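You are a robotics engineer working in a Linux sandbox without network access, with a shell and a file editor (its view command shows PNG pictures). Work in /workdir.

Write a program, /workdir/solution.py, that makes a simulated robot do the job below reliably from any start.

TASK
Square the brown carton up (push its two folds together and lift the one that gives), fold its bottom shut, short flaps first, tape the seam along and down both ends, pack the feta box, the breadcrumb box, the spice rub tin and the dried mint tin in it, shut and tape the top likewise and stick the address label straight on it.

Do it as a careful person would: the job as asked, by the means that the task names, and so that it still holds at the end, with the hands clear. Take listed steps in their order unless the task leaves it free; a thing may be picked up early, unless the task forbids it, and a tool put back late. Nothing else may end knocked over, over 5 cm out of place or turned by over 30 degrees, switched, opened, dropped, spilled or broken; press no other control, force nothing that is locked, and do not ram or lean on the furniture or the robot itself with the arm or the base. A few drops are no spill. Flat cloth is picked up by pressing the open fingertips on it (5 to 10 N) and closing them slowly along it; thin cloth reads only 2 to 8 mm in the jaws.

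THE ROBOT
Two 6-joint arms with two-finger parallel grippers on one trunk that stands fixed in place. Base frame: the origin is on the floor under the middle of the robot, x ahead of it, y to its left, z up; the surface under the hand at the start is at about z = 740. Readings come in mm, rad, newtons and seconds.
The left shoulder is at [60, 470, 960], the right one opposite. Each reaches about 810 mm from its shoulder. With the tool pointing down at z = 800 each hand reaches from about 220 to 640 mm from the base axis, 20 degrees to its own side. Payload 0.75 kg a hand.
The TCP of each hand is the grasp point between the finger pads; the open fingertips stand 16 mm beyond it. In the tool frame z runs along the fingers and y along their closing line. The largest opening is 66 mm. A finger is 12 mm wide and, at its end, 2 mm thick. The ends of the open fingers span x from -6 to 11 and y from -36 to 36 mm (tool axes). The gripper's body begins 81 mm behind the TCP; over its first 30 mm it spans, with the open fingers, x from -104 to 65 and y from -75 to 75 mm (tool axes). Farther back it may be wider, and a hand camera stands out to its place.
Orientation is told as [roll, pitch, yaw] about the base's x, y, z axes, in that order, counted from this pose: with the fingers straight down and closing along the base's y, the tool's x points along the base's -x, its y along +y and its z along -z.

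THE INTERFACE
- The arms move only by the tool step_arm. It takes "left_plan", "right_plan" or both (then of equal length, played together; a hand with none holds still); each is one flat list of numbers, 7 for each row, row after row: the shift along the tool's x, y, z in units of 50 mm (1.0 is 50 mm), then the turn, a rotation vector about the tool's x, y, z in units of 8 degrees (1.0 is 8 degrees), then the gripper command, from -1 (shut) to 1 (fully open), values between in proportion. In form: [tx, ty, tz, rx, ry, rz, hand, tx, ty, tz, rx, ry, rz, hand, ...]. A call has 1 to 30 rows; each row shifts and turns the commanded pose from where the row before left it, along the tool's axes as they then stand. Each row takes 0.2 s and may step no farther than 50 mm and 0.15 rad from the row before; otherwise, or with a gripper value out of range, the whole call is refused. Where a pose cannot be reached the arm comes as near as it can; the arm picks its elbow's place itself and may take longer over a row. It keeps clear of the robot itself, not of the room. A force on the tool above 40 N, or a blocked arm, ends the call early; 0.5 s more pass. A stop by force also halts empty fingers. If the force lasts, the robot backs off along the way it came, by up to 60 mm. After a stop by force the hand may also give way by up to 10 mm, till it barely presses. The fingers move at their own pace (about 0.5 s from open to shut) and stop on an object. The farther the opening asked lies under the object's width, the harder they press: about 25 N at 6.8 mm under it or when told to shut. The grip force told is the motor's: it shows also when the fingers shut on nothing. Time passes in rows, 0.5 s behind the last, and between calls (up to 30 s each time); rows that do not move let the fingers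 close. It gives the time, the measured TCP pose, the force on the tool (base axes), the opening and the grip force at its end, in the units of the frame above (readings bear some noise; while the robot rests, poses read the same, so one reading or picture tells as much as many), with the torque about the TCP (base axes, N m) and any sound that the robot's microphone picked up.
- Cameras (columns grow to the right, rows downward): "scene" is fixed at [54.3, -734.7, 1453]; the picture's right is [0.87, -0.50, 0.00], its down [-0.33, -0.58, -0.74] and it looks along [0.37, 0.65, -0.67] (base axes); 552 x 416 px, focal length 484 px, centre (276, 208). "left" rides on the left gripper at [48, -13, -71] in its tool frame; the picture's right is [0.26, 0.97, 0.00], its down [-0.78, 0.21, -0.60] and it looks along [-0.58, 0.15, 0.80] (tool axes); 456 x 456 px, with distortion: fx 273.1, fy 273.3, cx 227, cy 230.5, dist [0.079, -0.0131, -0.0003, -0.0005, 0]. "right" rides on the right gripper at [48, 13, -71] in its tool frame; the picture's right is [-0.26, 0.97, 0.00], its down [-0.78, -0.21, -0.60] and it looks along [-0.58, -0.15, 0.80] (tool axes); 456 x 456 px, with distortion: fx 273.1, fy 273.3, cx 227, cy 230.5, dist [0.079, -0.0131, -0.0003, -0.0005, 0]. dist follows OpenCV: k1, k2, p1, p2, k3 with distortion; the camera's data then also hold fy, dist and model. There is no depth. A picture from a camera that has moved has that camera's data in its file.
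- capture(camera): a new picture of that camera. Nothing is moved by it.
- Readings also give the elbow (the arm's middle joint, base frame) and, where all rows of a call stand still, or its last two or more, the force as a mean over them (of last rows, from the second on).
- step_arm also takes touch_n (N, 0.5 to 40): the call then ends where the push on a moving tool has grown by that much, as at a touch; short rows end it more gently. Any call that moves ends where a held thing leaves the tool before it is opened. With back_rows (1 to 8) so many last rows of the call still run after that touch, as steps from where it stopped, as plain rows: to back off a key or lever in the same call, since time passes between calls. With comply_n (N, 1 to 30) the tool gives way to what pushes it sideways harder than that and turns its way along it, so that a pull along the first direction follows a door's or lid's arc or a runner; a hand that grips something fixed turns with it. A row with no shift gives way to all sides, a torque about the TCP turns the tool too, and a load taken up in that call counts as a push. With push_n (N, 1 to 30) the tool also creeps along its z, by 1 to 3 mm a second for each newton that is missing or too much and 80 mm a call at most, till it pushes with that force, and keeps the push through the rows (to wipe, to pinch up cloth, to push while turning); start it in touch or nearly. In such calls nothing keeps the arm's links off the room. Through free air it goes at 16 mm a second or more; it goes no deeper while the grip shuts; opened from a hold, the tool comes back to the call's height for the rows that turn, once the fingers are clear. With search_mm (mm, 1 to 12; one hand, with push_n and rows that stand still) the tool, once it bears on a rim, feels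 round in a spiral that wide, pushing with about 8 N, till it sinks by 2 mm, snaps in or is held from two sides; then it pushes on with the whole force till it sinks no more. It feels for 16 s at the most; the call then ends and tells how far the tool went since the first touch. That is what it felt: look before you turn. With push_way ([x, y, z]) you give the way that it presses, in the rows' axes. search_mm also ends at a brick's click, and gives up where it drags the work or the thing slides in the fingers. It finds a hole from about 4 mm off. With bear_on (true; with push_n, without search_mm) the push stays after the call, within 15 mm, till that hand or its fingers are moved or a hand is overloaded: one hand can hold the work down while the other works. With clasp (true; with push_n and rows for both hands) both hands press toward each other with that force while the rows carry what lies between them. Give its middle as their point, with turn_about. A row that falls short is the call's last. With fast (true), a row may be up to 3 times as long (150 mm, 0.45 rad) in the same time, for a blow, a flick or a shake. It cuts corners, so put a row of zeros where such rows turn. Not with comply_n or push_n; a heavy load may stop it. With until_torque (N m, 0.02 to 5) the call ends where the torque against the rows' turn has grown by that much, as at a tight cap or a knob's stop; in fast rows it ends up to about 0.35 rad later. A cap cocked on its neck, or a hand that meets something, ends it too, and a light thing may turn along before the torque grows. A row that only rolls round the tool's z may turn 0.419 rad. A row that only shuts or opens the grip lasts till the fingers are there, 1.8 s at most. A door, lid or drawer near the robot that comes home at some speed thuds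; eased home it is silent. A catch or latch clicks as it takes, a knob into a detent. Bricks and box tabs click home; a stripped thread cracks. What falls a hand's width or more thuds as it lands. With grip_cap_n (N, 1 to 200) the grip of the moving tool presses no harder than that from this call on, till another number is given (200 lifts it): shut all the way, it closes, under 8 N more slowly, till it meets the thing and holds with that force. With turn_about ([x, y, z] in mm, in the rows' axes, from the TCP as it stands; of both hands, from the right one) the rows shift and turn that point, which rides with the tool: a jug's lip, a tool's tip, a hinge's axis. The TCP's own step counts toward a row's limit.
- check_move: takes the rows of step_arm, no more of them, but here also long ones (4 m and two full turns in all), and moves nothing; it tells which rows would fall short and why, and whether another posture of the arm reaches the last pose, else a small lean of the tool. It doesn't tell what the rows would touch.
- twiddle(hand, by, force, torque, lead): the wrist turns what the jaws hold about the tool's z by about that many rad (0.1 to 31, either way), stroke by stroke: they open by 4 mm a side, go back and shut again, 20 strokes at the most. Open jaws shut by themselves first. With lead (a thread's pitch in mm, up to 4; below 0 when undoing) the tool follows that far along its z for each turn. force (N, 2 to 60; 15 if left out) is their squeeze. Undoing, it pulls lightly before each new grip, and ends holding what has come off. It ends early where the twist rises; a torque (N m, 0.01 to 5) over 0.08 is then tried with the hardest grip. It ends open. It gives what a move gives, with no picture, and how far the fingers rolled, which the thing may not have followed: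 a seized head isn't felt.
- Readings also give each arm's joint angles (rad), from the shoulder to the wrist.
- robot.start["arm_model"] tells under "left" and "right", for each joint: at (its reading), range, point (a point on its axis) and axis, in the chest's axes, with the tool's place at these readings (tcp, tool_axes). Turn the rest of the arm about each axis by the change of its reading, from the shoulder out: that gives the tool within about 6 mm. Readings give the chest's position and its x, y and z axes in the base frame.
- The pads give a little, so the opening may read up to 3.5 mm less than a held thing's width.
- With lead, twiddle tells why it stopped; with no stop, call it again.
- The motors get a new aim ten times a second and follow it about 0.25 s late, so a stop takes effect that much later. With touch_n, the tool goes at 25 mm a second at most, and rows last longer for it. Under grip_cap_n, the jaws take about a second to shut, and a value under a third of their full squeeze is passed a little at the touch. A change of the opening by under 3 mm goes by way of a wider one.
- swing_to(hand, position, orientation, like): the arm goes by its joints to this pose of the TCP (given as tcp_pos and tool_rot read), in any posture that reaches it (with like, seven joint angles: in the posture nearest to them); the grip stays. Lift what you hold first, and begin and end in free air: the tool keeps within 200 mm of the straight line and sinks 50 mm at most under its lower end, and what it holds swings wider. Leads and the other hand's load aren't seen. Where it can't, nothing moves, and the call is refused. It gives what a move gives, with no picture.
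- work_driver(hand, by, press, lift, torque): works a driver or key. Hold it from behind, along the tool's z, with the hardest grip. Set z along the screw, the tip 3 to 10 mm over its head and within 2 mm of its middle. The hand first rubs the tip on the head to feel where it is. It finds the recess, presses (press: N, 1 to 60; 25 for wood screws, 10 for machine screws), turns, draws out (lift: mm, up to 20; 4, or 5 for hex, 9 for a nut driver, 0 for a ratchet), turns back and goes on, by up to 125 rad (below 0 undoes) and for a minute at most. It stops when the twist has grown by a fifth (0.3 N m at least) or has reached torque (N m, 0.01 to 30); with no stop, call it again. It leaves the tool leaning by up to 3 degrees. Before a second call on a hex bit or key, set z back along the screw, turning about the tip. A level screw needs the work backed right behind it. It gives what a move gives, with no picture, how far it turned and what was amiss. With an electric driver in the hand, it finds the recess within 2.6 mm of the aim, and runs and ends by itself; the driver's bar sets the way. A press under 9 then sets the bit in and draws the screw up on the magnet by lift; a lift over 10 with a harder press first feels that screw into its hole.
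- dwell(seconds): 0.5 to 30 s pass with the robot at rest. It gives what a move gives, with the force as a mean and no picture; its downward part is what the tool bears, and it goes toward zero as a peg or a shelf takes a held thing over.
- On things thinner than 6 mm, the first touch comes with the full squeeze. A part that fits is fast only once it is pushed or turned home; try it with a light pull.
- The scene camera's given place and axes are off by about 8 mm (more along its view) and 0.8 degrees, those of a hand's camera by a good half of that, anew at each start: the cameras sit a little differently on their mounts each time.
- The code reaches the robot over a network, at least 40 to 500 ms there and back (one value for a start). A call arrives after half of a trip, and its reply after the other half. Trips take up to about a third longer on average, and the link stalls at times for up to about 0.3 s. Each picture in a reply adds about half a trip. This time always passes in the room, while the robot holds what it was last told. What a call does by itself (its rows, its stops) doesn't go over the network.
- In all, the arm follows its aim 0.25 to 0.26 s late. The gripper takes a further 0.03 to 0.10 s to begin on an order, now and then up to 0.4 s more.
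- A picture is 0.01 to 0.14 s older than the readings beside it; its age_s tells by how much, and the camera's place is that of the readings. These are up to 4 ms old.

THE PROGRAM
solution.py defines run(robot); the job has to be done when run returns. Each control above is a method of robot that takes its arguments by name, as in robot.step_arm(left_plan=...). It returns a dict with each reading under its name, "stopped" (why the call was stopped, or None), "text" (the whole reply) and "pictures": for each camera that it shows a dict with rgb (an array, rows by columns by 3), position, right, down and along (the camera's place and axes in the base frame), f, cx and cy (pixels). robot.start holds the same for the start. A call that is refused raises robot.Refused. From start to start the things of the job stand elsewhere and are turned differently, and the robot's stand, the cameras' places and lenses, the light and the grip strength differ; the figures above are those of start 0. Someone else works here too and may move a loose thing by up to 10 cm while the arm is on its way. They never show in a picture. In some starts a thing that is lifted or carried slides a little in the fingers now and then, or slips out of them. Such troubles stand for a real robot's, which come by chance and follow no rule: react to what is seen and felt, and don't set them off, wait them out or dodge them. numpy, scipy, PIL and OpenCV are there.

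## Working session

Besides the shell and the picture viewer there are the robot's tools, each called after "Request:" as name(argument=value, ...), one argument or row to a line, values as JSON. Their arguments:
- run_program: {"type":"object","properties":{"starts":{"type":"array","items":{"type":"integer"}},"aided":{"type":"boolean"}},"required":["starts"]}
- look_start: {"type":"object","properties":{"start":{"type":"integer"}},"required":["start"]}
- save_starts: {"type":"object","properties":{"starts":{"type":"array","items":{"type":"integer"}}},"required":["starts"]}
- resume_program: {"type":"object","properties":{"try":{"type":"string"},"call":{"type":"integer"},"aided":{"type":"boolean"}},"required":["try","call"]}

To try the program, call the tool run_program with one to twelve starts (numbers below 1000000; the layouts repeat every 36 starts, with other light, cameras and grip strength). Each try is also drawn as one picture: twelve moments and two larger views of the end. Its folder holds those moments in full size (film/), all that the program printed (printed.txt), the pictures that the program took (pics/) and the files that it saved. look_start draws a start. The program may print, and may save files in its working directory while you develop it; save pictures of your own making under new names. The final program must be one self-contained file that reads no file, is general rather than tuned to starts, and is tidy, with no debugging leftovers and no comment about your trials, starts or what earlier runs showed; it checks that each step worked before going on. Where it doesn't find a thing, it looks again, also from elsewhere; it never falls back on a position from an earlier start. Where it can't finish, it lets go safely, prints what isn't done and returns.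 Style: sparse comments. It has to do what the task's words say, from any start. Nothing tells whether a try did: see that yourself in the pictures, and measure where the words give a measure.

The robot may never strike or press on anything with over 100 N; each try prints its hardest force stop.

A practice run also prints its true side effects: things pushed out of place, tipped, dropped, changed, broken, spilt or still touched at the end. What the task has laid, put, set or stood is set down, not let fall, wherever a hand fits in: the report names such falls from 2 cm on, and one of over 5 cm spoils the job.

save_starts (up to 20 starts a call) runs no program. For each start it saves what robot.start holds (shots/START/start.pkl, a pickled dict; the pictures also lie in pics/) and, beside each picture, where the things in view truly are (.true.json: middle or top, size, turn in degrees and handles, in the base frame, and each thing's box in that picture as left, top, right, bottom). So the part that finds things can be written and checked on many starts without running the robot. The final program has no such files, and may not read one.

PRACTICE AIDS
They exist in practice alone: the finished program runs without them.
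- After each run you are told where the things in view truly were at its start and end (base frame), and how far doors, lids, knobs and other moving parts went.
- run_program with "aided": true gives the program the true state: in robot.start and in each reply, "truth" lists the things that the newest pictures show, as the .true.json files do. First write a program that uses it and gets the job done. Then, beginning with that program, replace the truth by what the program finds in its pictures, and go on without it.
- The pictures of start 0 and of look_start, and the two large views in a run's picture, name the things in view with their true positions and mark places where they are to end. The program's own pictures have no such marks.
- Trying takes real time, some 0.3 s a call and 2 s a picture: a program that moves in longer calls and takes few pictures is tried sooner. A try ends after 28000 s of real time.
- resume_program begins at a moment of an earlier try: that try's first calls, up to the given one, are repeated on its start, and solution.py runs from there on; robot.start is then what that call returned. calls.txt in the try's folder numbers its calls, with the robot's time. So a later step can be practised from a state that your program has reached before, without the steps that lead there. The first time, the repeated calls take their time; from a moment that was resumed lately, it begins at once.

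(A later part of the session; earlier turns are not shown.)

```bash
cd /workdir; wc -l src/*.py; cat mk.sh hall.sh
```

```text
   120 src/base.py
    51 src/body.py
   158 src/calib.py
    39 src/cam.py
    74 src/carry.py
    93 src/dev.py
   176 src/fold.py
    65 src/label.py
    60 src/main.py
   134 src/pack.py
   376 src/rig.py
   186 src/see.py
   173 src/square.py
   211 src/tape.py
   302 src/things.py
  2218 total
#!/bin/bash
cd /workdir; for f in base cam body rig calib see things square carry fold tape pack label main $2; do cat src/$f.py; echo; echo; done > solution.py
[ "$1" = final ] || { cat src/dev.py >> solution.py; echo -e "$1" >> solution.py; }
python3 -m py_compile solution.py
#!/bin/bash
cd /workdir; export OMP_NUM_THREADS=1 OPENBLAS_NUM_THREADS=1; a=$1; b=$2; shift 2; S=${@:-$(seq 0 35)}
echo $S | tr ' ' '\n' | xargs -P2 -n2 python3 harness.py $a $b | sort -n
```

```bash
cd /workdir; cat src/base.py src/body.py src/rig.py
```

```text
import collections
import contextlib
import functools
import itertools
import math
import numpy as np
import cv2
from scipy.spatial.transform import Rotation as Rot
from scipy.ndimage import map_coordinates
from scipy.optimize import least_squares

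A = np.array
TABLE = 740.0
DOWN = np.diag([-1.0, 1.0, -1.0])
EX, EY, EZ = np.eye(3)
TIP, MID, UNDER = (A([x, 0.0, 15.5]) for x in (-1.5, 3.75, 9.0))
SHUT = -1.0
SIDE = {'left': -1.0, 'right': 1.0}
Q_LO = A([-3.054, -1.815, 0.2, -3.054, -1.832, -3.054])
Q_HI = A([3.054, 1.221, 3.106, 3.054, 2.199, 3.054])
UPPER, BEND, FORE, HAND = math.hypot(300, 60), math.atan2(60, 300), 300.0, 199.8


def unit(v):
    v = np.asarray(v, float)
    return v / (np.linalg.norm(v) + 1e-12)


def rot(axis, deg):
    return cv2.Rodrigues(unit(axis) * math.radians(deg))[0]


def rotvec(R):
    return Rot.from_matrix(R).as_rotvec()


def from_rotvec(v):
    return cv2.Rodrigues(np.asarray(v, float))[0]


def tool_axes(z, y=None, x=None):
    z = unit(z)
    if y is None:
        y = np.cross(z, x)
    y = unit(np.asarray(y, float) - z * np.dot(y, z))
    return np.column_stack([np.cross(y, z), y, z])


def heading(deg):
    return A([math.cos(math.radians(deg)), math.sin(math.radians(deg)), 0.0])


def bearing(v):
    return math.degrees(math.atan2(v[1], v[0]))


def wrap(deg, period=360):
    return (deg + period / 2) % period - period / 2


def lean(deg, toward, roll=0.0):
    """Tool axes with the fingers leaning from straight down toward a level direction, the camera below."""
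    z = -EZ * math.cos(math.radians(deg)) + toward * math.sin(math.radians(deg))
    return tool_axes(z, y=np.cross(EZ, toward)) @ rot(EZ, roll)


def _ry(a):
    c, s = math.cos(a), math.sin(a)
    return A([[c, 0, s], [0, 1, 0], [-s, 0, c]])


def _rz(a):
    c, s = math.cos(a), math.sin(a)
    return A([[c, -s, 0], [s, c, 0], [0, 0, 1]])


def shoulder(hand):
    return A([60.0, -470.0 * SIDE[hand], 960.0])


def chain(hand, q):
    """TCP, tool axes, joint points and joint axes."""
    s, S = SIDE[hand], shoulder(hand)
    R1 = _rz(s * q[0])
    E = S + R1 @ _ry(q[1] + BEND) @ EZ * UPPER
    R3 = R1 @ _ry(q[1] + q[2])
    W = E + R3[:, 2] * FORE
    R4 = R3 @ _rz(s * q[3])
    R5 = R4 @ _ry(q[4])
    R = R5 @ _rz(s * q[5])
    axes = A([s * EZ, R1[:, 1], R1[:, 1], s * R3[:, 2], R4[:, 1], s * R5[:, 2]])
    return W + R[:, 2] * HAND, R, A([S, S, E, W, W, W]), axes


def postures(hand, p, R):
    """All joint sets for a pose, whatever the limits."""
    s = SIDE[hand]
    w = p - R[:, 2] * HAND - shoulder(hand)
    d = np.linalg.norm(w)
    c = (d * d - UPPER ** 2 - FORE ** 2) / (2 * UPPER * FORE)
    if abs(c) > 1:
        return []
    e = math.acos(c)
    head = math.atan2(w[1], w[0])
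    q1 = math.atan2(math.hypot(w[0], w[1]), w[2]) - math.atan2(FORE * math.sin(e), UPPER + FORE * c) - BEND
    M = (_rz(head) @ _ry(q1 + e + BEND)).T @ R
    b = math.acos(max(-1.0, min(1.0, M[2, 2])))
    return [A([s * head, q1, e + BEND, s * math.atan2(k * M[1, 2], k * M[0, 2]), k * b,
               s * math.atan2(k * M[2, 1], -k * M[2, 0])]) for k in (1, -1)]


def slack(q):
    return float(min((q - Q_LO).min(), (Q_HI - q).min()))


def ik(hand, p, R, near=None):
    qs = [q for q in postures(hand, p, R) if slack(q) > 0]
    if not qs:
        return None
    return qs[0] if near is None else min(qs, key=lambda q: np.abs(q - near).sum())
class Box:
    def __init__(self, centre, axes, size):
        self.centre, self.axes, self.half = A(centre, float), axes, A(size, float) / 2
        self.reach = np.abs(axes) @ self.half

    def distance(self, points):
        d = np.abs((points - self.centre) @ self.axes) - self.half
        return np.linalg.norm(np.maximum(d, 0), axis=-1) + np.minimum(d.max(-1), 0)

    def moved(self, p, R):
        return Box(p + R @ self.centre, R @ self.axes, self.half * 2)

    def edges(self, step=14.0):
        lines = [np.linspace(-h, h, 2 + int(2 * h / step)) for h in self.half]
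        grid = np.stack(np.meshgrid(*lines), -1).reshape(-1, 3)
        return self.centre + grid[(np.abs(grid) > self.half - 1e-6).sum(1) >= 2] @ self.axes.T


def span(x, y, z):
    ends = A([x, y, z], float)
    return Box(ends.mean(1), np.eye(3), np.abs(ends[:, 1] - ends[:, 0]))


@functools.lru_cache(None)
def hand_shape(hand, opening):
    """The hand as boxes in the tool's axes, and points on them."""
    s, g = SIDE[hand], opening / 2
    boxes = [span((-24, 24), (-75, 75), (-100, -73)), span((-38, 15), (-22, 22), (-133, -100)),
             span((-110, -62), (-22, 22), (-138, -96)), span((-62, -38), (-10, 10), (-133, -117)),
             span((24, 62), (5 * s, 21 * s), (-92, -65)), span((-36, 36), (-36, 36), (-230, -133))]
    for k in (-1, 1):
        boxes += [span(x, (k * g, k * (g + thick)), z) for x, thick, z in (
            ((-2, 10), 4, (5, 15.5)), ((-6, 13), 9, (-7, 5)), ((-14, 16), 15, (-20, -7)),
            ((-22, 22), 20, (-35, -20)), ((-26, 27), 23, (-73, -35)))]
    return boxes, np.vstack([box.edges() for box in boxes])


def arm_shape(arm, q, grip):
    """Hand and forearm as boxes in the base frame, and points on them."""
    p, R, joints, axes = chain(arm.hand, q)
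    boxes, points = hand_shape(arm.hand, round(33 * (grip + 1)))
    fore = Box((joints[2] + joints[3]) / 2 + arm.stand, tool_axes(axes[3], y=axes[1]), (60, 60, FORE + 40))
    return [box.moved(p + arm.stand, R) for box in boxes] + [fore], np.vstack([p + arm.stand + np.vstack([points, arm.held]) @ R.T, fore.edges(25)])


def clearance(points, boxes):
    least, low, high = 60.0, points.min(0), points.max(0)
    for box in boxes:
        if np.maximum(low - box.centre - box.reach, box.centre - box.reach - high).max() < max(least, 0):
            least = min(least, float(box.distance(points).min()))
    return least
class Failed(Exception):
    pass


class NoRoom(Failed):
    pass


class Stopped(Failed):
    """A move ended early: by force, by a blocked arm, or because the load left the hand."""


# Degrees a joint trails its aim: per N m of weight, for friction, for friction per N m, and per N m of push.
SAG = A([0, 0.193, 0.064, 0.575, 0.047, 0])
DRAG = A([0.15, 0.49, 0.108, 0.066, 0.197, 0.18])
DRAG_LOAD = A([0, 0.082, 0.077, 0.267, 0.2, 0])
YIELD = A([0.36, 0.25, 0.22, 0.58, 0.6, 0])
ROW_TURN = math.radians(8)
SLACK = np.zeros(3)
PARKED = np.radians([15, -8, 92, 0, 96, 15])
DECK = span((-300, 176), (-600, 600), (0, 831))
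Stop = collections.namedtuple('Stop', 'p R grip push', defaults=(None, SLACK))


def at(point, R, grip=None, push=SLACK, tip=TIP):
    """The stop that has the fingertips at the point, pushing with so many newtons."""
    return Stop(A(point, float) - R @ tip, R, grip, push)


def interpolate(last, groups, speed, turn):
    """Even steps through groups of stops that are reached together."""
    for group in groups:
        group = [b if b.grip is not None else b._replace(grip=a.grip) for a, b in zip(last, (Stop(*g) for g in group))]
        steps = [(b.p - a.p, rotvec(a.R.T @ b.R), b.push - a.push) for a, b in zip(last, group)]
        need = max(max(np.linalg.norm(d) / speed, math.degrees(np.linalg.norm(v)) / turn, np.linalg.norm(f) / 5) for d, v, f in steps)
        n = max(1, math.ceil(need - 1e-3))
        for t in np.arange(1, n + 1) / n:
            yield [Stop(a.p + d * t, a.R @ from_rotvec(v * t), b.grip, a.push + f * t) for a, b, (d, v, f) in zip(last, group, steps)]
        last = group


def told_pose(reply, hand):
    return A(reply[hand + '_tcp_pos'], float), Rot.from_euler('xyz', reply[hand + '_tool_rot']).as_matrix() @ DOWN


class Arm:
    """Joint angles here are true ones: the readings plus the calibrated offsets."""

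    def __init__(self, hand, reply):
        self.hand = hand
        self.offset, self.mount, self.stand = np.zeros(6), np.zeros(6), np.zeros(3)
        self.way, self.trim = np.zeros(6), np.zeros(6)
        self.grip, self.push = 1.0, SLACK
        self.unload()
        self.read(reply)
        self.halt(reply)

    def halt(self, reply):
        self.aim, self.goal, self.push, self.synced = told_pose(reply, self.hand), self.q, SLACK, False

    def unload(self):
        self.load, self.held, self.tip = None, np.zeros((0, 3)), TIP

    def read(self, reply):
        self.reading = np.delete(A(reply[self.hand + '_joint angles'], float), 2)
        self.force = A(reply[self.hand + '_contact_force'], float)
        self.opening = reply[self.hand + '_opening']

    @property
    def q(self):
        return self.reading + self.offset

    def place(self, q):
        p, R = chain(self.hand, q)[:2]
        return p + self.stand, R

    @property
    def pose(self):
        return self.place(self.q)

    @property
    def target(self):
        return self.place(self.goal)

    @property
    def miss(self):
        return self.pose[0] - self.target[0]

    def solve(self, p, R, near=None):
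        near = self.goal if near is None else near
        qs = [q for q in postures(self.hand, p - self.stand, R) if slack(q - self.offset) > 0]
        return min(qs, key=lambda q: np.abs(q - near).sum()) if qs else None

    def lead(self, q):
        p, R, P, axes = chain(self.hand, q)
        masses = [((P[1] + P[2]) / 2, 0.8, 2), ((P[2] + P[3]) / 2, 0.9, 3), (P[3] + R[:, 2] * 80, 0.9, 6)]
        if self.load is not None:
            masses.append((p + R @ self.load[1], self.load[0], 6))
        g = np.zeros(6)
        for c, m, n in masses:
            r = c - P[:n]
            g[:n] += 0.00981 * m * (r[:, 1] * axes[:n, 0] - r[:, 0] * axes[:n, 1])
        push = np.cross(axes, p + R @ self.tip - P) @ self.push / 1000
        return np.radians(SAG * g + YIELD * push + self.way * (DRAG + DRAG_LOAD * np.abs(g)))

    def row(self, q, grip, push):
        step = q - self.goal
        self.way = np.clip(self.way + step / 0.001, -1, 1)
        self.trim *= np.exp(-np.abs(step).max() / 0.5)
        self.goal, self.grip, self.push = q, grip, push
        p, R = chain(self.hand, q - self.offset + self.lead(q) + self.trim)[:2]
        p0, R0 = self.aim
        shift, turn = R0.T @ (p - p0), rotvec(R0.T @ R)
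        k = min(1.0, 49.0 / (np.linalg.norm(shift) + 1e-9), 0.147 / (np.linalg.norm(turn) + 1e-9))
        self.aim = p0 + R0 @ shift * k, R0 @ from_rotvec(turn * k)
        return [*(shift * k / 50), *(turn * k / ROW_TURN), grip]

    def wait(self, rows=1):
        return [(self.goal, self.grip, self.push)] * rows

    def here(self):
        return Stop(*self.target, self.grip, self.push)

    def line(self, stops, speed=25.0, turn=6.0):
        """Rows (joints, grip, push) through the stops, at mm and degrees a row."""
        return self.rows([stop for stop, in interpolate([self.here()], [[s] for s in stops], speed, turn)])

    def rows(self, stops):
        q, rows = self.goal, []
        for stop in stops:
            q, last = self.solve(stop.p, stop.R, q), q
            if q is None or np.abs(q - last).max() > 0.7:
                raise Failed(f'the {self.hand} arm cannot reach {np.round(stop.p)}')
            rows.append((q, stop.grip, stop.push))
        return rows

    def ease(self, q):
        """Degrees to spare before a joint's stop, a stretched elbow or a straight wrist."""
        return math.degrees(min(slack(q - self.offset), q[2] - 0.4, abs(q[4]) - 0.08))

    def follow(self, stops):
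        """An easy way through the stops, if it can be in the present posture; as its ease and its joint sets."""
        first = Stop(*stops[0])
        path = [first] + [s for s, in interpolate([first], [[s] for s in stops[1:]], 35, 12)]
        best = -99.0, None
        for q in sorted(postures(self.hand, first.p - self.stand, first.R), key=lambda q: np.abs(q - self.goal).sum()):
            qs = [q]
            for stop in path:
                q = self.solve(stop.p, stop.R, q)
                if q is None or np.abs(q - qs[-1]).max() > 0.9:
                    break
                qs.append(q)
            else:
                ease = min(map(self.ease, qs[1:]))
                if best[0] < min(ease, 10.5):
                    best = ease, [(q, stop.grip) for q, stop in zip(qs[1:], path)]
        return best

    def swing(self, stations, speed=36.0, grip=None):
        """Rows that go by the joints through the given postures."""
        q, rows = self.goal, []
        for q1 in stations:
            poses = [chain(self.hand, q + (q1 - q) * t)[:2] for t in np.linspace(0, 1, 7)]
            need = max(max(np.linalg.norm(a[0] - b[0]) / speed, np.linalg.norm(rotvec(a[1].T @ b[1])) / (speed / 290))
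                       for a, b in zip(poses, poses[1:]))
            n = max(1, math.ceil(max(6 * need, np.abs(q1 - q).max() / 0.16)))
            rows += [(q + (q1 - q) * t, self.grip if grip is None else grip, SLACK) for t in np.arange(1, n + 1) / n]
            q = q1
        return rows

    def camera(self, shot):
        """True place and axes of the hand camera for a shot (joint readings, told place, told axes)."""
        reading, place, axes = shot
        p0, R0 = chain(self.hand, reading)[:2]
        p, R = self.place(reading + self.offset)
        return p + R @ (R0.T @ (place - p0) + self.mount[:3]), R @ from_rotvec(self.mount[3:]) @ R0.T @ axes


class Rig:
    def __init__(self, robot):
        self.robot = robot
        self.left, self.right = Arm('left', robot.start), Arm('right', robot.start)
        self.arms = {'left': self.left, 'right': self.right}
        self.reply = robot.start
        self.world, self.heard, self.hidden = {}, [], set()

    def call(self, name, **args):
        try:
            reply = getattr(self.robot, name)(**args)
        except self.robot.Refused as why:
            self.halt()
            raise Failed(f'the robot refused: {why}') from None
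        self.heard += str(reply.get('heard', '')).replace(',', ' ').split()
        if 'left_tcp_pos' in reply:
            self.reply = reply
            for arm in self.arms.values():
                arm.read(reply)
        stopped = reply.get('stopped') or next((f'{key}: {reply[key]}' for key in reply if 'out of reach' in key), None)
        if stopped:
            self.halt()
            raise Stopped(stopped)
        return reply

    def halt(self):
        for arm in self.arms.values():
            arm.halt(self.reply)

    def play(self, plans, rest=0):
        """Runs {arm: rows} together."""
        n = max(len(rows) for rows in plans.values()) + rest
        for start in range(0, n, 30):
            args = {}
            for arm, rows in plans.items():
                part = [rows[min(i, len(rows) - 1)] for i in range(start, min(start + 30, n))]
                args[arm.hand + '_plan'] = [float(x) for row in part for x in arm.row(*row)]
            self.call('step_arm', **args)
            if any(arm.load and arm.opening < 12 for arm in plans):
                raise Stopped('the load has left the hand')

    def swing_to(self, arm, q):
        """A move through free air that also fixes where the robot's aim lies."""
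        arm.way, arm.trim, arm.goal, arm.push, arm.synced = np.sign(q - arm.goal), np.zeros(6), q, SLACK, True
        told = q - arm.offset + arm.lead(q)
        arm.aim = p, R = chain(arm.hand, told)[:2]
        self.call('swing_to', hand=arm.hand, position=p.tolist(), like=np.insert(told, 2, 0).tolist(),
                  orientation=Rot.from_matrix(R @ DOWN).as_euler('xyz').tolist())

    def go(self, arm, *points, speed=25.0, turn=6.0, rest=0):
        self.play({arm: arm.line(points, speed, turn)}, rest)

    def both(self, pairs, speed=25.0, turn=6.0, rest=0):
        """Takes the hands together through pairs of stops (left, right)."""
        left, right = zip(*interpolate([self.left.here(), self.right.here()], pairs, speed, turn))
        self.play({self.left: self.left.rows(left), self.right: self.right.rows(right)}, rest)

    def obstacles(self, *but):
        return [box for name, parts in self.world.items() if name not in but for box in parts]

    def rooms(self, arm, way, but):
        """The clearances along a way of (joints, grip) from the table, the things and the robot itself."""
        other = self.right if arm is self.left else self.left
        boxes = self.obstacles(*but)
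        if 'arm' not in but:
            boxes += arm_shape(other, other.goal, other.grip)[0]
        for q, grip, *_ in way:
            points = arm_shape(arm, q, arm.grip if grip is None else grip)[1]
            room = min(clearance(points, boxes), 1e3 if 'table' in but else points[:, 2].min() - TABLE)
            if clearance(points, [DECK]) < 45:
                room = min(room, clearance(arm_shape(arm, q - arm.offset, 1.0)[1], [DECK]))
            yield room

    def room(self, arm, way, but=()):
        return min(self.rooms(arm, way, but))

    def rate(self, arm, stops, but, floor=-99.0):
        """The lesser of ease and room along the stops, and the posture to begin in."""
        ease, way = arm.follow(stops)
        return (min(ease, self.room(arm, way, but)), way[0][0]) if way and ease > floor else (-99.0, None)

    def choose(self, arm, options, but=('carton', 'table', 'arm'), enough=12.0):
        """The first of the {option: stops} with ease and room to spare, else the best; and its first posture."""
        best = -99.0, None, None
        for option, stops in options.items():
            score, q = self.rate(arm, stops, but, best[0])
            if score > best[0]:
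                best = score, option, q
            if best[0] >= enough:
                break
        if best[0] < -6:
            raise NoRoom(f'the {arm.hand} arm finds no room to work')
        return best[1:]

    def routes(self, arm, q):
        """Lists of postures that lead to q, the plainest first."""
        def raised(q, by):
            p, R = arm.place(q)
            inward = unit((shoulder(arm.hand) - p) * [1, 1, 0])
            ups = (arm.solve(p + EZ * by + inward * k, R, q) for k in (0, 40, 90))
            return [up for up in ups if by and up is not None and np.abs(up - q).max() < 1.2][:1]

        for a, b, parked in ((0, 0, 0), (0, 90, 0), (90, 0, 0), (90, 90, 0), (180, 180, 0), (0, 0, 1), (120, 120, 1)):
            yield raised(arm.goal, a) + [PARKED] * parked + raised(q, b) + [q]
        dice = np.random.default_rng(0)
        for k in range(70):
            via = arm.goal + (q - arm.goal) * dice.random(6) + dice.normal([0, -0.35, 0, 0, 0, 0], [0.1, 0.2, 0.25, 0.2, 0.3, 0.2])
            yield raised(arm.goal, 60 * (k % 3)) + [np.clip(via, Q_LO + 0.15, Q_HI - 0.15)] + raised(q, 70 * (k % 2)) + [q]

    def travel(self, arm, q, grip=None, speed=36.0, but=(), rest=0):
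        """Goes to a posture by the joints, over whatever is in the way; swing_to bridges a straight wrist."""
        grip = arm.grip if grip is None else grip
        if np.abs(q - arm.goal).max() < 1e-4 and grip == arm.grip:
            return
        first, last = self.rooms(arm, [(arm.goal, grip), (q, grip)], but)
        least, best = 21.0, None
        for route in self.routes(arm, q):
            rows, lack = arm.swing(route, speed, grip), 0.0
            for i, room in enumerate(self.rooms(arm, rows, but)):
                lack = max(lack, min(25, first + speed / 6 * i, last + speed / 6 * (len(rows) - 1 - i)) - 3 - room)
                if lack >= least:
                    break
            else:
                least, best = lack, rows
            if least <= 0:
                break
        if not best:
            raise NoRoom(f'the {arm.hand} arm finds no free way')
        bent = [abs(row[0][4] - arm.offset[4]) > 0.14 for row in best]
        for by_rows, part in itertools.groupby(zip(best, bent, [True] + bent), lambda entry: entry[1] and entry[2]):
            rows, arm.grip = [entry[0] for entry in part], grip
            if by_rows:
                self.play({arm: rows}, rest)
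            else:
                self.swing_to(arm, rows[-1][0])
        if not arm.synced or np.abs(arm.q - q).max() > 0.3 or np.linalg.norm(arm.miss) > 20:
            self.swing_to(arm, q)

    def settle(self, *arms, tolerance=1.2):
        """Trims the aim until the free hands stand where they should."""
        for _ in range(3):
            off = [a for a in arms if np.linalg.norm(a.miss) > tolerance]
            if not off:
                return
            for arm in off:
                miss = arm.goal - arm.q
                back = (miss * arm.way < 0) & (np.abs(miss) > 0.0015)
                arm.trim += np.where(back, 0.3, 1.0) * miss
                arm.way = np.where(back, np.sign(miss), arm.way)
            self.play({arm: arm.wait() for arm in off})

    def fingers(self, arm, opening, rest=1):
        self.play({arm: [(arm.goal, grip_for(opening), arm.push)]}, rest)

    def look(self, arm):
        view = View(self.call('capture', camera=arm.hand)['pictures'][arm.hand])
        view.arm, view.shot = arm, (arm.reading, view.p, view.R)
        view.p, view.R = arm.camera(view.shot)
        return view


def grip_for(opening):
    return float(np.clip(opening / 33.0 - 1, -1, 1))


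def camera_frame(hand):
    s = SIDE[hand]
    right = unit([-0.26 * s, 0.97, 0])
    along = A([-0.58, -0.15 * s, 0.80])
    along = unit(along - right * (along @ right))
    return A([48.0, 13.0 * s, -71.0]), np.column_stack([right, np.cross(along, right), along])


def withdraw(rig, arm, shift):
    p, R = arm.target
    rig.go(arm, Stop(p + unit(shift) * 10, R), Stop(p + shift, R), speed=15)


def back_off(rig):
    """Takes the empty hands away from whatever they are near."""
    for arm in rig.arms.values():
        if arm.load and arm.opening < 12:
            arm.unload()
            arm.grip = 1.0
        for back, up in ((35, 70), (15, 45), (30, 10)):
            if arm.load is None and rig.room(arm, [(arm.q, arm.grip)], ['arm']) < 30:
                with contextlib.suppress(Failed):
                    withdraw(rig, arm, EZ * up - arm.target[1][:, 2] * back)
                    break


@contextlib.contextmanager
def recovering(rig):
    try:
        yield
    except Failed as trouble:
        print(f'Trouble: {trouble}')
        back_off(rig)
```

```bash
cd /workdir; cat src/tape.py src/carry.py src/main.py
```

```text
ASIDE = (430, -730, -5)


def hold_seam(rig, box):
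    left = rig.left
    ways = {(k, h): [at(box.at(-58, 0, z), lean(k, heading(box.turn + h)), 1.0, tip=UNDER) for z in (85, LID)]
            for k in (54, 60) for h in (0, 8, -8, 16, -16, -25)}
    pick, q = rig.choose(left, ways)
    rig.travel(left, q, 1.0)
    rig.settle(left, tolerance=2.0)
    down = ways[pick][1]
    rig.go(left, down._replace(push=-EZ * 10), down._replace(push=-EZ * 22), speed=9)
    if left.miss[2] > 10:
        raise Failed('the flaps do not go flat')
    rig.world['carton'] = box.block(LID)


def reach_gun(rig, gun, height, grip=None):
    """Takes the right hand over the gun's place; returns by how much it has to be skewed to spare the wrist."""
    ways = {skew: [gun.skewed(skew).over(z) for z in (height, 0)] for skew in (0, 7, -7, 14, -14, 21, -21)}
    skew, q = rig.choose(rig.right, ways, (gun.name, 'table', 'carton'), enough=6)
    rig.travel(rig.right, q, grip, speed=24 if rig.right.load else 36)
    return skew


def take_gun(rig, gun):
    right = rig.right
    gun.hold, gun.grip = GUN_HOLD, GUN_GRIP
    skew = reach_gun(rig, gun, 100, grip_for(48))
    confirm(rig, gun, right, 30)
    rig.go(right, gun.skewed(skew).over(55))
    rig.settle(right)
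    confirm(rig, gun, right, 14)
    gun.home = gun.pose if gun.home is None else gun.home
    rig.go(right, gun.skewed(skew).over(0), speed=10)
    rig.settle(right)
    rig.fingers(right, 0)
    if not 17 < right.opening < 27:
        rig.fingers(right, 48)
        raise Failed('the tape gun is not in the hand')
    gun.place(gun.skewed(skew).pose)
    gun.load(right)
    del rig.world[gun.name]
    rig.go(right, gun.over(35), speed=10)


def lay_gun_down(rig, gun, pose):
    right = rig.right
    gun.place(pose)
    gun.place(gun.skewed(reach_gun(rig, gun, 35)).pose)
    rig.settle(right, tolerance=2.5)
    with contextlib.suppress(Stopped):
        rig.go(right, gun.over(0, 3), speed=6)
    right.unload()
    rig.world[gun.name] = gun.boxes()
    rig.play({right: right.wait(2)})
    rig.fingers(right, 44)
    rig.go(right, gun.over(45), speed=12)
    rig.go(right, gun.over(100))


def bring_gun(rig, gun, pose):
    """Sees to it that the gun lies at the pose, whether it is in the hand or elsewhere."""
    for _ in range(5):
        with recovering(rig):
            if not rig.right.load:
                take_gun(rig, gun)
            lay_gun_down(rig, gun, pose)
        if not rig.right.load:
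            locate(rig, gun, [rig.look(rig.right)], 300)
            if math.dist(gun.pose[:2], pose[:2]) < 30 and abs(wrap(gun.turn - pose[2])) < 25:
                return
    raise Failed('the tape gun does not lie where it should')


def tape_colour(view):
    hue, sat, val = cv2.split(cv2.cvtColor(view.rgb, cv2.COLOR_RGB2HSV).astype(np.float32))
    return np.clip((sat - 130) / 50, 0, 1) * (hue > 6) * (hue < 24) * (val > 25)


def gun_error(view, gun, pose):
    """How far the roller lies off along its axle, and the droop, from the tape's edges; None if unseen."""
    p, R = pose
    rows = A([(141, -59), (135, -58), (126, -56), (55, -39), (45, -42), (35, -43), (20, -41)], float)
    z = np.arange(-90.0, 91)
    points = np.dstack([np.repeat(rows[:, None], len(z), 1), np.tile(z, (len(rows), 1))])
    seen = view.sample(tape_colour(view), p + (points - gun.hold) @ gun.grip @ R.T)
    band = np.r_[[-1 / 20] * 10, [0] * 2, [1 / 45] * 45, [0] * 2, [-1 / 20] * 10]
    fits = [np.convolve(row, band, 'same') for row in seen]
    shift, droop = np.meshgrid(np.arange(-55, 30, 0.5), np.arange(-8, 20, 0.25))
    score = np.mean([np.interp(shift + (141 - x) * np.sin(np.radians(droop)), z, fit) for x, fit in zip(rows[:, 0], fits)], 0)
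    score -= 0.0004 * np.abs(shift + 175 * np.sin(np.radians(droop)))
    if score.max() < 0.55:
        return None
    best = score > score.max() - 0.03
    return shift[best].mean(), droop[best].mean()


def pin_aside(rig, box):
    left = rig.left
    rig.world['lane'] = [span((-330, 120), (-32, 32), (-100, 260)).moved(box.at(0, 0, 0), box.axes)]
    ways = {(k, h): [at(box.at(-62, 58, z), lean(k, heading(box.turn + h)), SHUT, tip=UNDER) for z in (LID + 25, LID)]
            for h in (-46, -38, -54, -30) for k in (56, 62)}
    pick, q = rig.choose(left, ways)
    del rig.world['lane']
    p, R = left.target
    rig.go(left, Stop(p + EZ * 10, R), Stop(p + EZ * 30, R), speed=10)
    rig.play({left: left.swing([q], 25, SHUT)})
    rig.settle(left, tolerance=2.0)
    rig.go(left, ways[pick][1]._replace(push=-EZ * 20), speed=8)


def aim_gun(rig, box, gun):
    right = rig.right
    way = [gun.on(box, 155, 45, 5), gun.on(box, 131, -50, 5), gun.on(box, 0, 12, 22), gun.on(box, -118, 12, 34), gun.on(box, -131, -60, 80)]
    rig.travel(right, rig.choose(right, {0: way}, ('carton', 'table', 'arm', 'leaflet'))[1], speed=24)
    for x, z in ((155, 45), (155, 45), (130, 70), (100, 50)):
        rig.go(right, gun.on(box, x, z, 5), speed=12)
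        rig.settle(right, tolerance=2.5)
        error = gun_error(rig.look(rig.left), gun, right.pose)
        if error:
            gun.correct(*error)
            gun.load(right)
            if abs(error[0]) < 8:
                return
    raise Failed('the roller of the tape gun is not in sight')


def start_tape(rig, box, gun):
    right = rig.right
    rig.go(right, gun.on(box, 155, 30, 5), gun.on(box, 152, -50, 5), speed=14)
    for press in (8, 11, 13):
        rig.settle(right, tolerance=2.5)
        rig.heard.clear()
        rig.go(right, gun.on(box, 130.5, -50, 5, press), speed=5, rest=2)
        rig.go(right, gun.on(box, 130.5, -10, 5, press, 4), speed=6)
        if 'rip' in rig.heard:
            return
        rig.go(right, gun.on(box, 150, -10, 5), gun.on(box, 150, -50, 5), speed=10)
    raise Failed('the tape does not take')


def draw_tape(rig, box, gun):
    """Over the near edge, along the seam and down the far end; tells whether the strip is in one piece."""
    right = rig.right
    rig.go(right, *gun.run(box, (127, 4, 5, 8, 1), (122, 15, 5, 8), (112, 14, 6, 6, -3), (102, 12, 8, 4, -11)), speed=4)
    rig.go(right, gun.on(box, 35, 12, 12, 4, -11), speed=9)
    pin_aside(rig, box)
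    rig.go(right, *gun.run(box, (-50, 12, 15, 4, -11), (-100, 12, 18, 3, -9)), speed=9)
    level = right.miss[2]
    for x in range(-113, -145, -5):
        rig.go(right, gun.on(box, x, 12, 19, 3, -9), speed=5)
        if right.miss[2] < level - 6:
            break
    rig.go(right, *gun.run(box, (-131, 3, 30, -1, -7), (-130.5, -2, 50, -5, -5), (-130.5, -4, 75, -7, -4),
                           (-130.5, -18, 77, -10, -4), (-130.5, -50, 77, -12, -3)), speed=7, turn=4, rest=1)
    whole = 'snap' not in rig.heard
    rig.heard.clear()
    rig.go(right, *gun.run(box, (-131, -48, 60, -6), (-165, -50, 52), (-170, 60, 52)), speed=10, turn=4, rest=2)
    for z in (90, 130):
        if whole and 'snap' not in rig.heard:
            rig.go(right, gun.on(box, -170, z, 45), speed=10, rest=4)
    if whole and 'snap' not in rig.heard:
        raise Failed('the tape is not cut')
    return whole


def tear_off(rig, box, gun):
    """Lifts the gun from wherever it got stuck, which cuts the tape."""
    p, R = rig.right.target
    x, _, z = (p + R @ rig.right.tip - box.at(0, 0, LID)) @ box.axes
    if abs(x) < 200 and z < 40:
        x = x + 25 * np.sign(x) * (z < 5)
        rig.go(rig.right, *gun.run(box, (x, z, 20 if x > -110 else 55), (x, 45, 45), (x - 25, 130, 45)), speed=10, turn=4)


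def tape_cover(views, box):
    """How much of the seam shows tape on both its sides."""
    points = A([[box.at(x, y, LID) for x in range(-105, 106, 10)] for y in (-9, 9)])
    return (np.max([view.sample(tape_colour(view), points) for view in views], 0).min(0) > 0.5).mean()


def lay_strip(rig, box, gun):
    hold_seam(rig, box)
    take_gun(rig, gun)
    aim_gun(rig, box, gun)
    try:
        start_tape(rig, box, gun)
        return draw_tape(rig, box, gun)
    except Failed:
        if rig.right.opening > 12:
            tear_off(rig, box, gun)
        raise


def tape_seam(rig, box, gun):
    for _ in range(6):
        whole = False
        with recovering(rig):
            whole = lay_strip(rig, box, gun)
            withdraw(rig, rig.left, EZ * 60 - box.e * 30)
            rig.travel(rig.left, PARKED, 1.0)
        if rig.right.load:
            bring_gun(rig, gun, gun.home if whole and box.side == 'top' else ASIDE)
        else:
            locate(rig, gun, reach=300)
        box.long = [90.0] * 2 if whole else box.long
        views = inspect(rig, box)[1]
        if whole and min(box.long) > 75 and tape_cover(views, box) > 0.85:
            return
    raise Failed(f'the {box.side} seam is not taped')
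def clasp_and_turn(rig, path, lift, squeeze, across, skew=0.0):
    """Carries the carton by its end walls along (middle of the hold, turn, roll, left hand's dip, right hand's tilt)."""
    left, right = rig.left, rig.right

    def left_stop(frame, option, gap=0.0, force=squeeze):
        middle, turn, roll, dip, _ = frame
        e = heading(turn)
        R = rot(EZ, option[1]) @ rot(np.cross(EZ, e), dip * option[2]) @ rot(e, roll + option[0]) @ lean(90, e)
        return at(middle - e * (118.5 + gap + 5 * abs(R[:, 0] @ e)) - rot(e, roll) @ EZ * skew, R, SHUT, e * force, MID)

    def right_stop(frame, option, gap=0.0, force=squeeze):
        middle, turn, roll, _, tilt = frame
        e = heading(turn)
        R = rot(e, roll + across) @ lean(90 - tilt, -e, option)
        return at(middle + e * (118.5 + gap + 5 * abs(R[:, 0] @ e)), R, grip_for(62), -e * force, MID)

    def above(frame, by):
        return (frame[0] + EZ * by, *frame[1:])

    keys = [path[0], above(path[0], lift[0]), *path[1:-1], above(path[-1], lift[1]), above(path[-1], 10)]
    frames = [tuple(x + (y - x) * t for x, y in zip(a, b)) for a, b in zip(keys, keys[1:])
              for t in np.linspace(0, 1, 2 + int(max(abs(b[1] - a[1]), abs(b[2] - a[2])) / 9))[1:]]
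    picks = {}
    lefts = [(r, yaw, k) for yaw in (0, -15, 15) for k in (1, 0.6) for r in (0, 90, 180, -90)]
    for arm, stop, options in ((left, left_stop, lefts), (right, right_stop, (0, 180))):
        ways = {o: [stop(above(path[0], 50), o, 30, 0), stop(path[0], o, 15, 0), *[stop(f, o) for f in frames],
                    stop(path[-1], o, 25, 0)] for o in options}
        picks[arm], q = rig.choose(arm, ways, ('carton', 'arm'))
        rig.travel(arm, q, ways[picks[arm]][0].grip)

    def pair(frame, gap=0.0, force=squeeze):
        return left_stop(frame, picks[left], gap, force), right_stop(frame, picks[right], gap, force)

    rig.both([pair(path[0], 15, 0)], 20)
    rig.settle(left, right, tolerance=2.5)
    rig.both([pair(path[0], 0, 2), pair(path[0])], 5)
    rig.both([pair(f) for f in frames], 15)
    with contextlib.suppress(Stopped):
        rig.both([pair(path[-1], 0, squeeze * 0.7), pair(above(path[-1], -2), 0, 4)], 4)
    rig.both([pair(path[-1], 14, 0)], 4)
    rig.both([pair(above(path[-1], 30), 35, 0)])


def work_place(rig):
    places = [(394 - 0.3 * k, -215 - k, -52 + k / 20) for k in range(0, 71, 10)]
    return max(places, key=lambda pose: min(14, room_for(rig, Carton(pose, 'top', 90, 90))))


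def stand_up(rig, sleeve):
    """Sets the squared carton on its top flaps, bottom up."""
    for _ in range(3):
        box = Carton(work_place(rig), 'bottom')
        start, end = sleeve.at(-79, 0, 113.5), box.at(0, 30, -46.5)
        middle = (start + end) / 2 * [1, 1, 0] + EZ * (TABLE + 205)
        with recovering(rig):
            path = [(start, sleeve.turn, 0, 24, 10), (middle, (sleeve.turn + box.turn) / 2, -50, 0, 15), (end, box.turn, -90, 10, 26)]
            clasp_and_turn(rig, path, (70, 30), 12, 90, 6)
        if inspect(rig, box, sleeve)[0] is box:
            return box
        if sleeve.angle < 80:
            square_up(rig, sleeve)
    raise Failed('the carton does not stand up')


def turn_over(rig, box):
    for _ in range(3):
        goal = Carton(work_place(rig), 'top')
        start, end = box.at(0, 0, -70), goal.at(0, 0, -23)
        middle = (start + end) / 2 * [1, 1, 0] + EZ * (TABLE + 210)
        with recovering(rig):
            clasp_and_turn(rig, [(start, box.turn, 0, 20, 26), (middle, -70, 90, 0, 0), (end, goal.turn, 180, 20, -26)], (70, 90), 15, 0)
        if inspect(rig, goal, box)[0] is goal:
            return goal
    raise Failed('the carton is not turned over')
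class Job:
    def __init__(self, rig):
        self.rig, self.sleeve, self.box, self.goods, self.gun, self.label = rig, None, None, [], None, None

    def look_round(self):
        self.sleeve, self.goods, self.gun, self.label = survey(self.rig)

    def square(self):
        bring_gun(self.rig, self.gun, ASIDE)
        square_up(self.rig, self.sleeve)

    def stand(self):
        self.box = stand_up(self.rig, self.sleeve)

    def fold(self):
        fold_flaps(self.rig, self.box)

    def tape(self):
        tape_seam(self.rig, self.box, self.gun)

    def turn(self):
        self.box = turn_over(self.rig, self.box)
        open_wide(self.rig, self.box)

    def fill(self):
        pack_all(self.rig, self.box, self.goods)

    def address(self):
        stick_label(self.rig, self.box, self.label)

    def steps(self):
        return [('finding the things', self.look_round), ('squaring the carton up', self.square), ('standing it bottom up', self.stand),
                ('folding the bottom', self.fold), ('taping the bottom', self.tape), ('turning the carton over', self.turn),
                ('packing the goods', self.fill), ('folding the top', self.fold), ('taping the top', self.tape),
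                ('sticking the label on', self.address)]

    def clear_hands(self):
        rig = self.rig
        with contextlib.suppress(Failed):
            if rig.right.load and self.gun.name not in rig.world:
                lay_gun_down(rig, self.gun, self.gun.home)
            for arm, item in itertools.product(rig.arms.values(), self.goods):
                if arm.load and item.name not in rig.world:
                    set_down(rig, arm, item, item.foot, item.turn, item.grip)
        back_off(rig)
        for arm in rig.arms.values():
            with contextlib.suppress(Failed):
                rig.travel(arm, PARKED)


def run(robot):
    job = Job(Rig(robot))
    steps = job.steps()
    try:
        while steps:
            steps[0][1]()
            steps.pop(0)
    except Failed as reason:
        print(f'Stopped because {reason}. Not done: {", ".join(name for name, _ in steps)}.')
    job.clear_hands()
```

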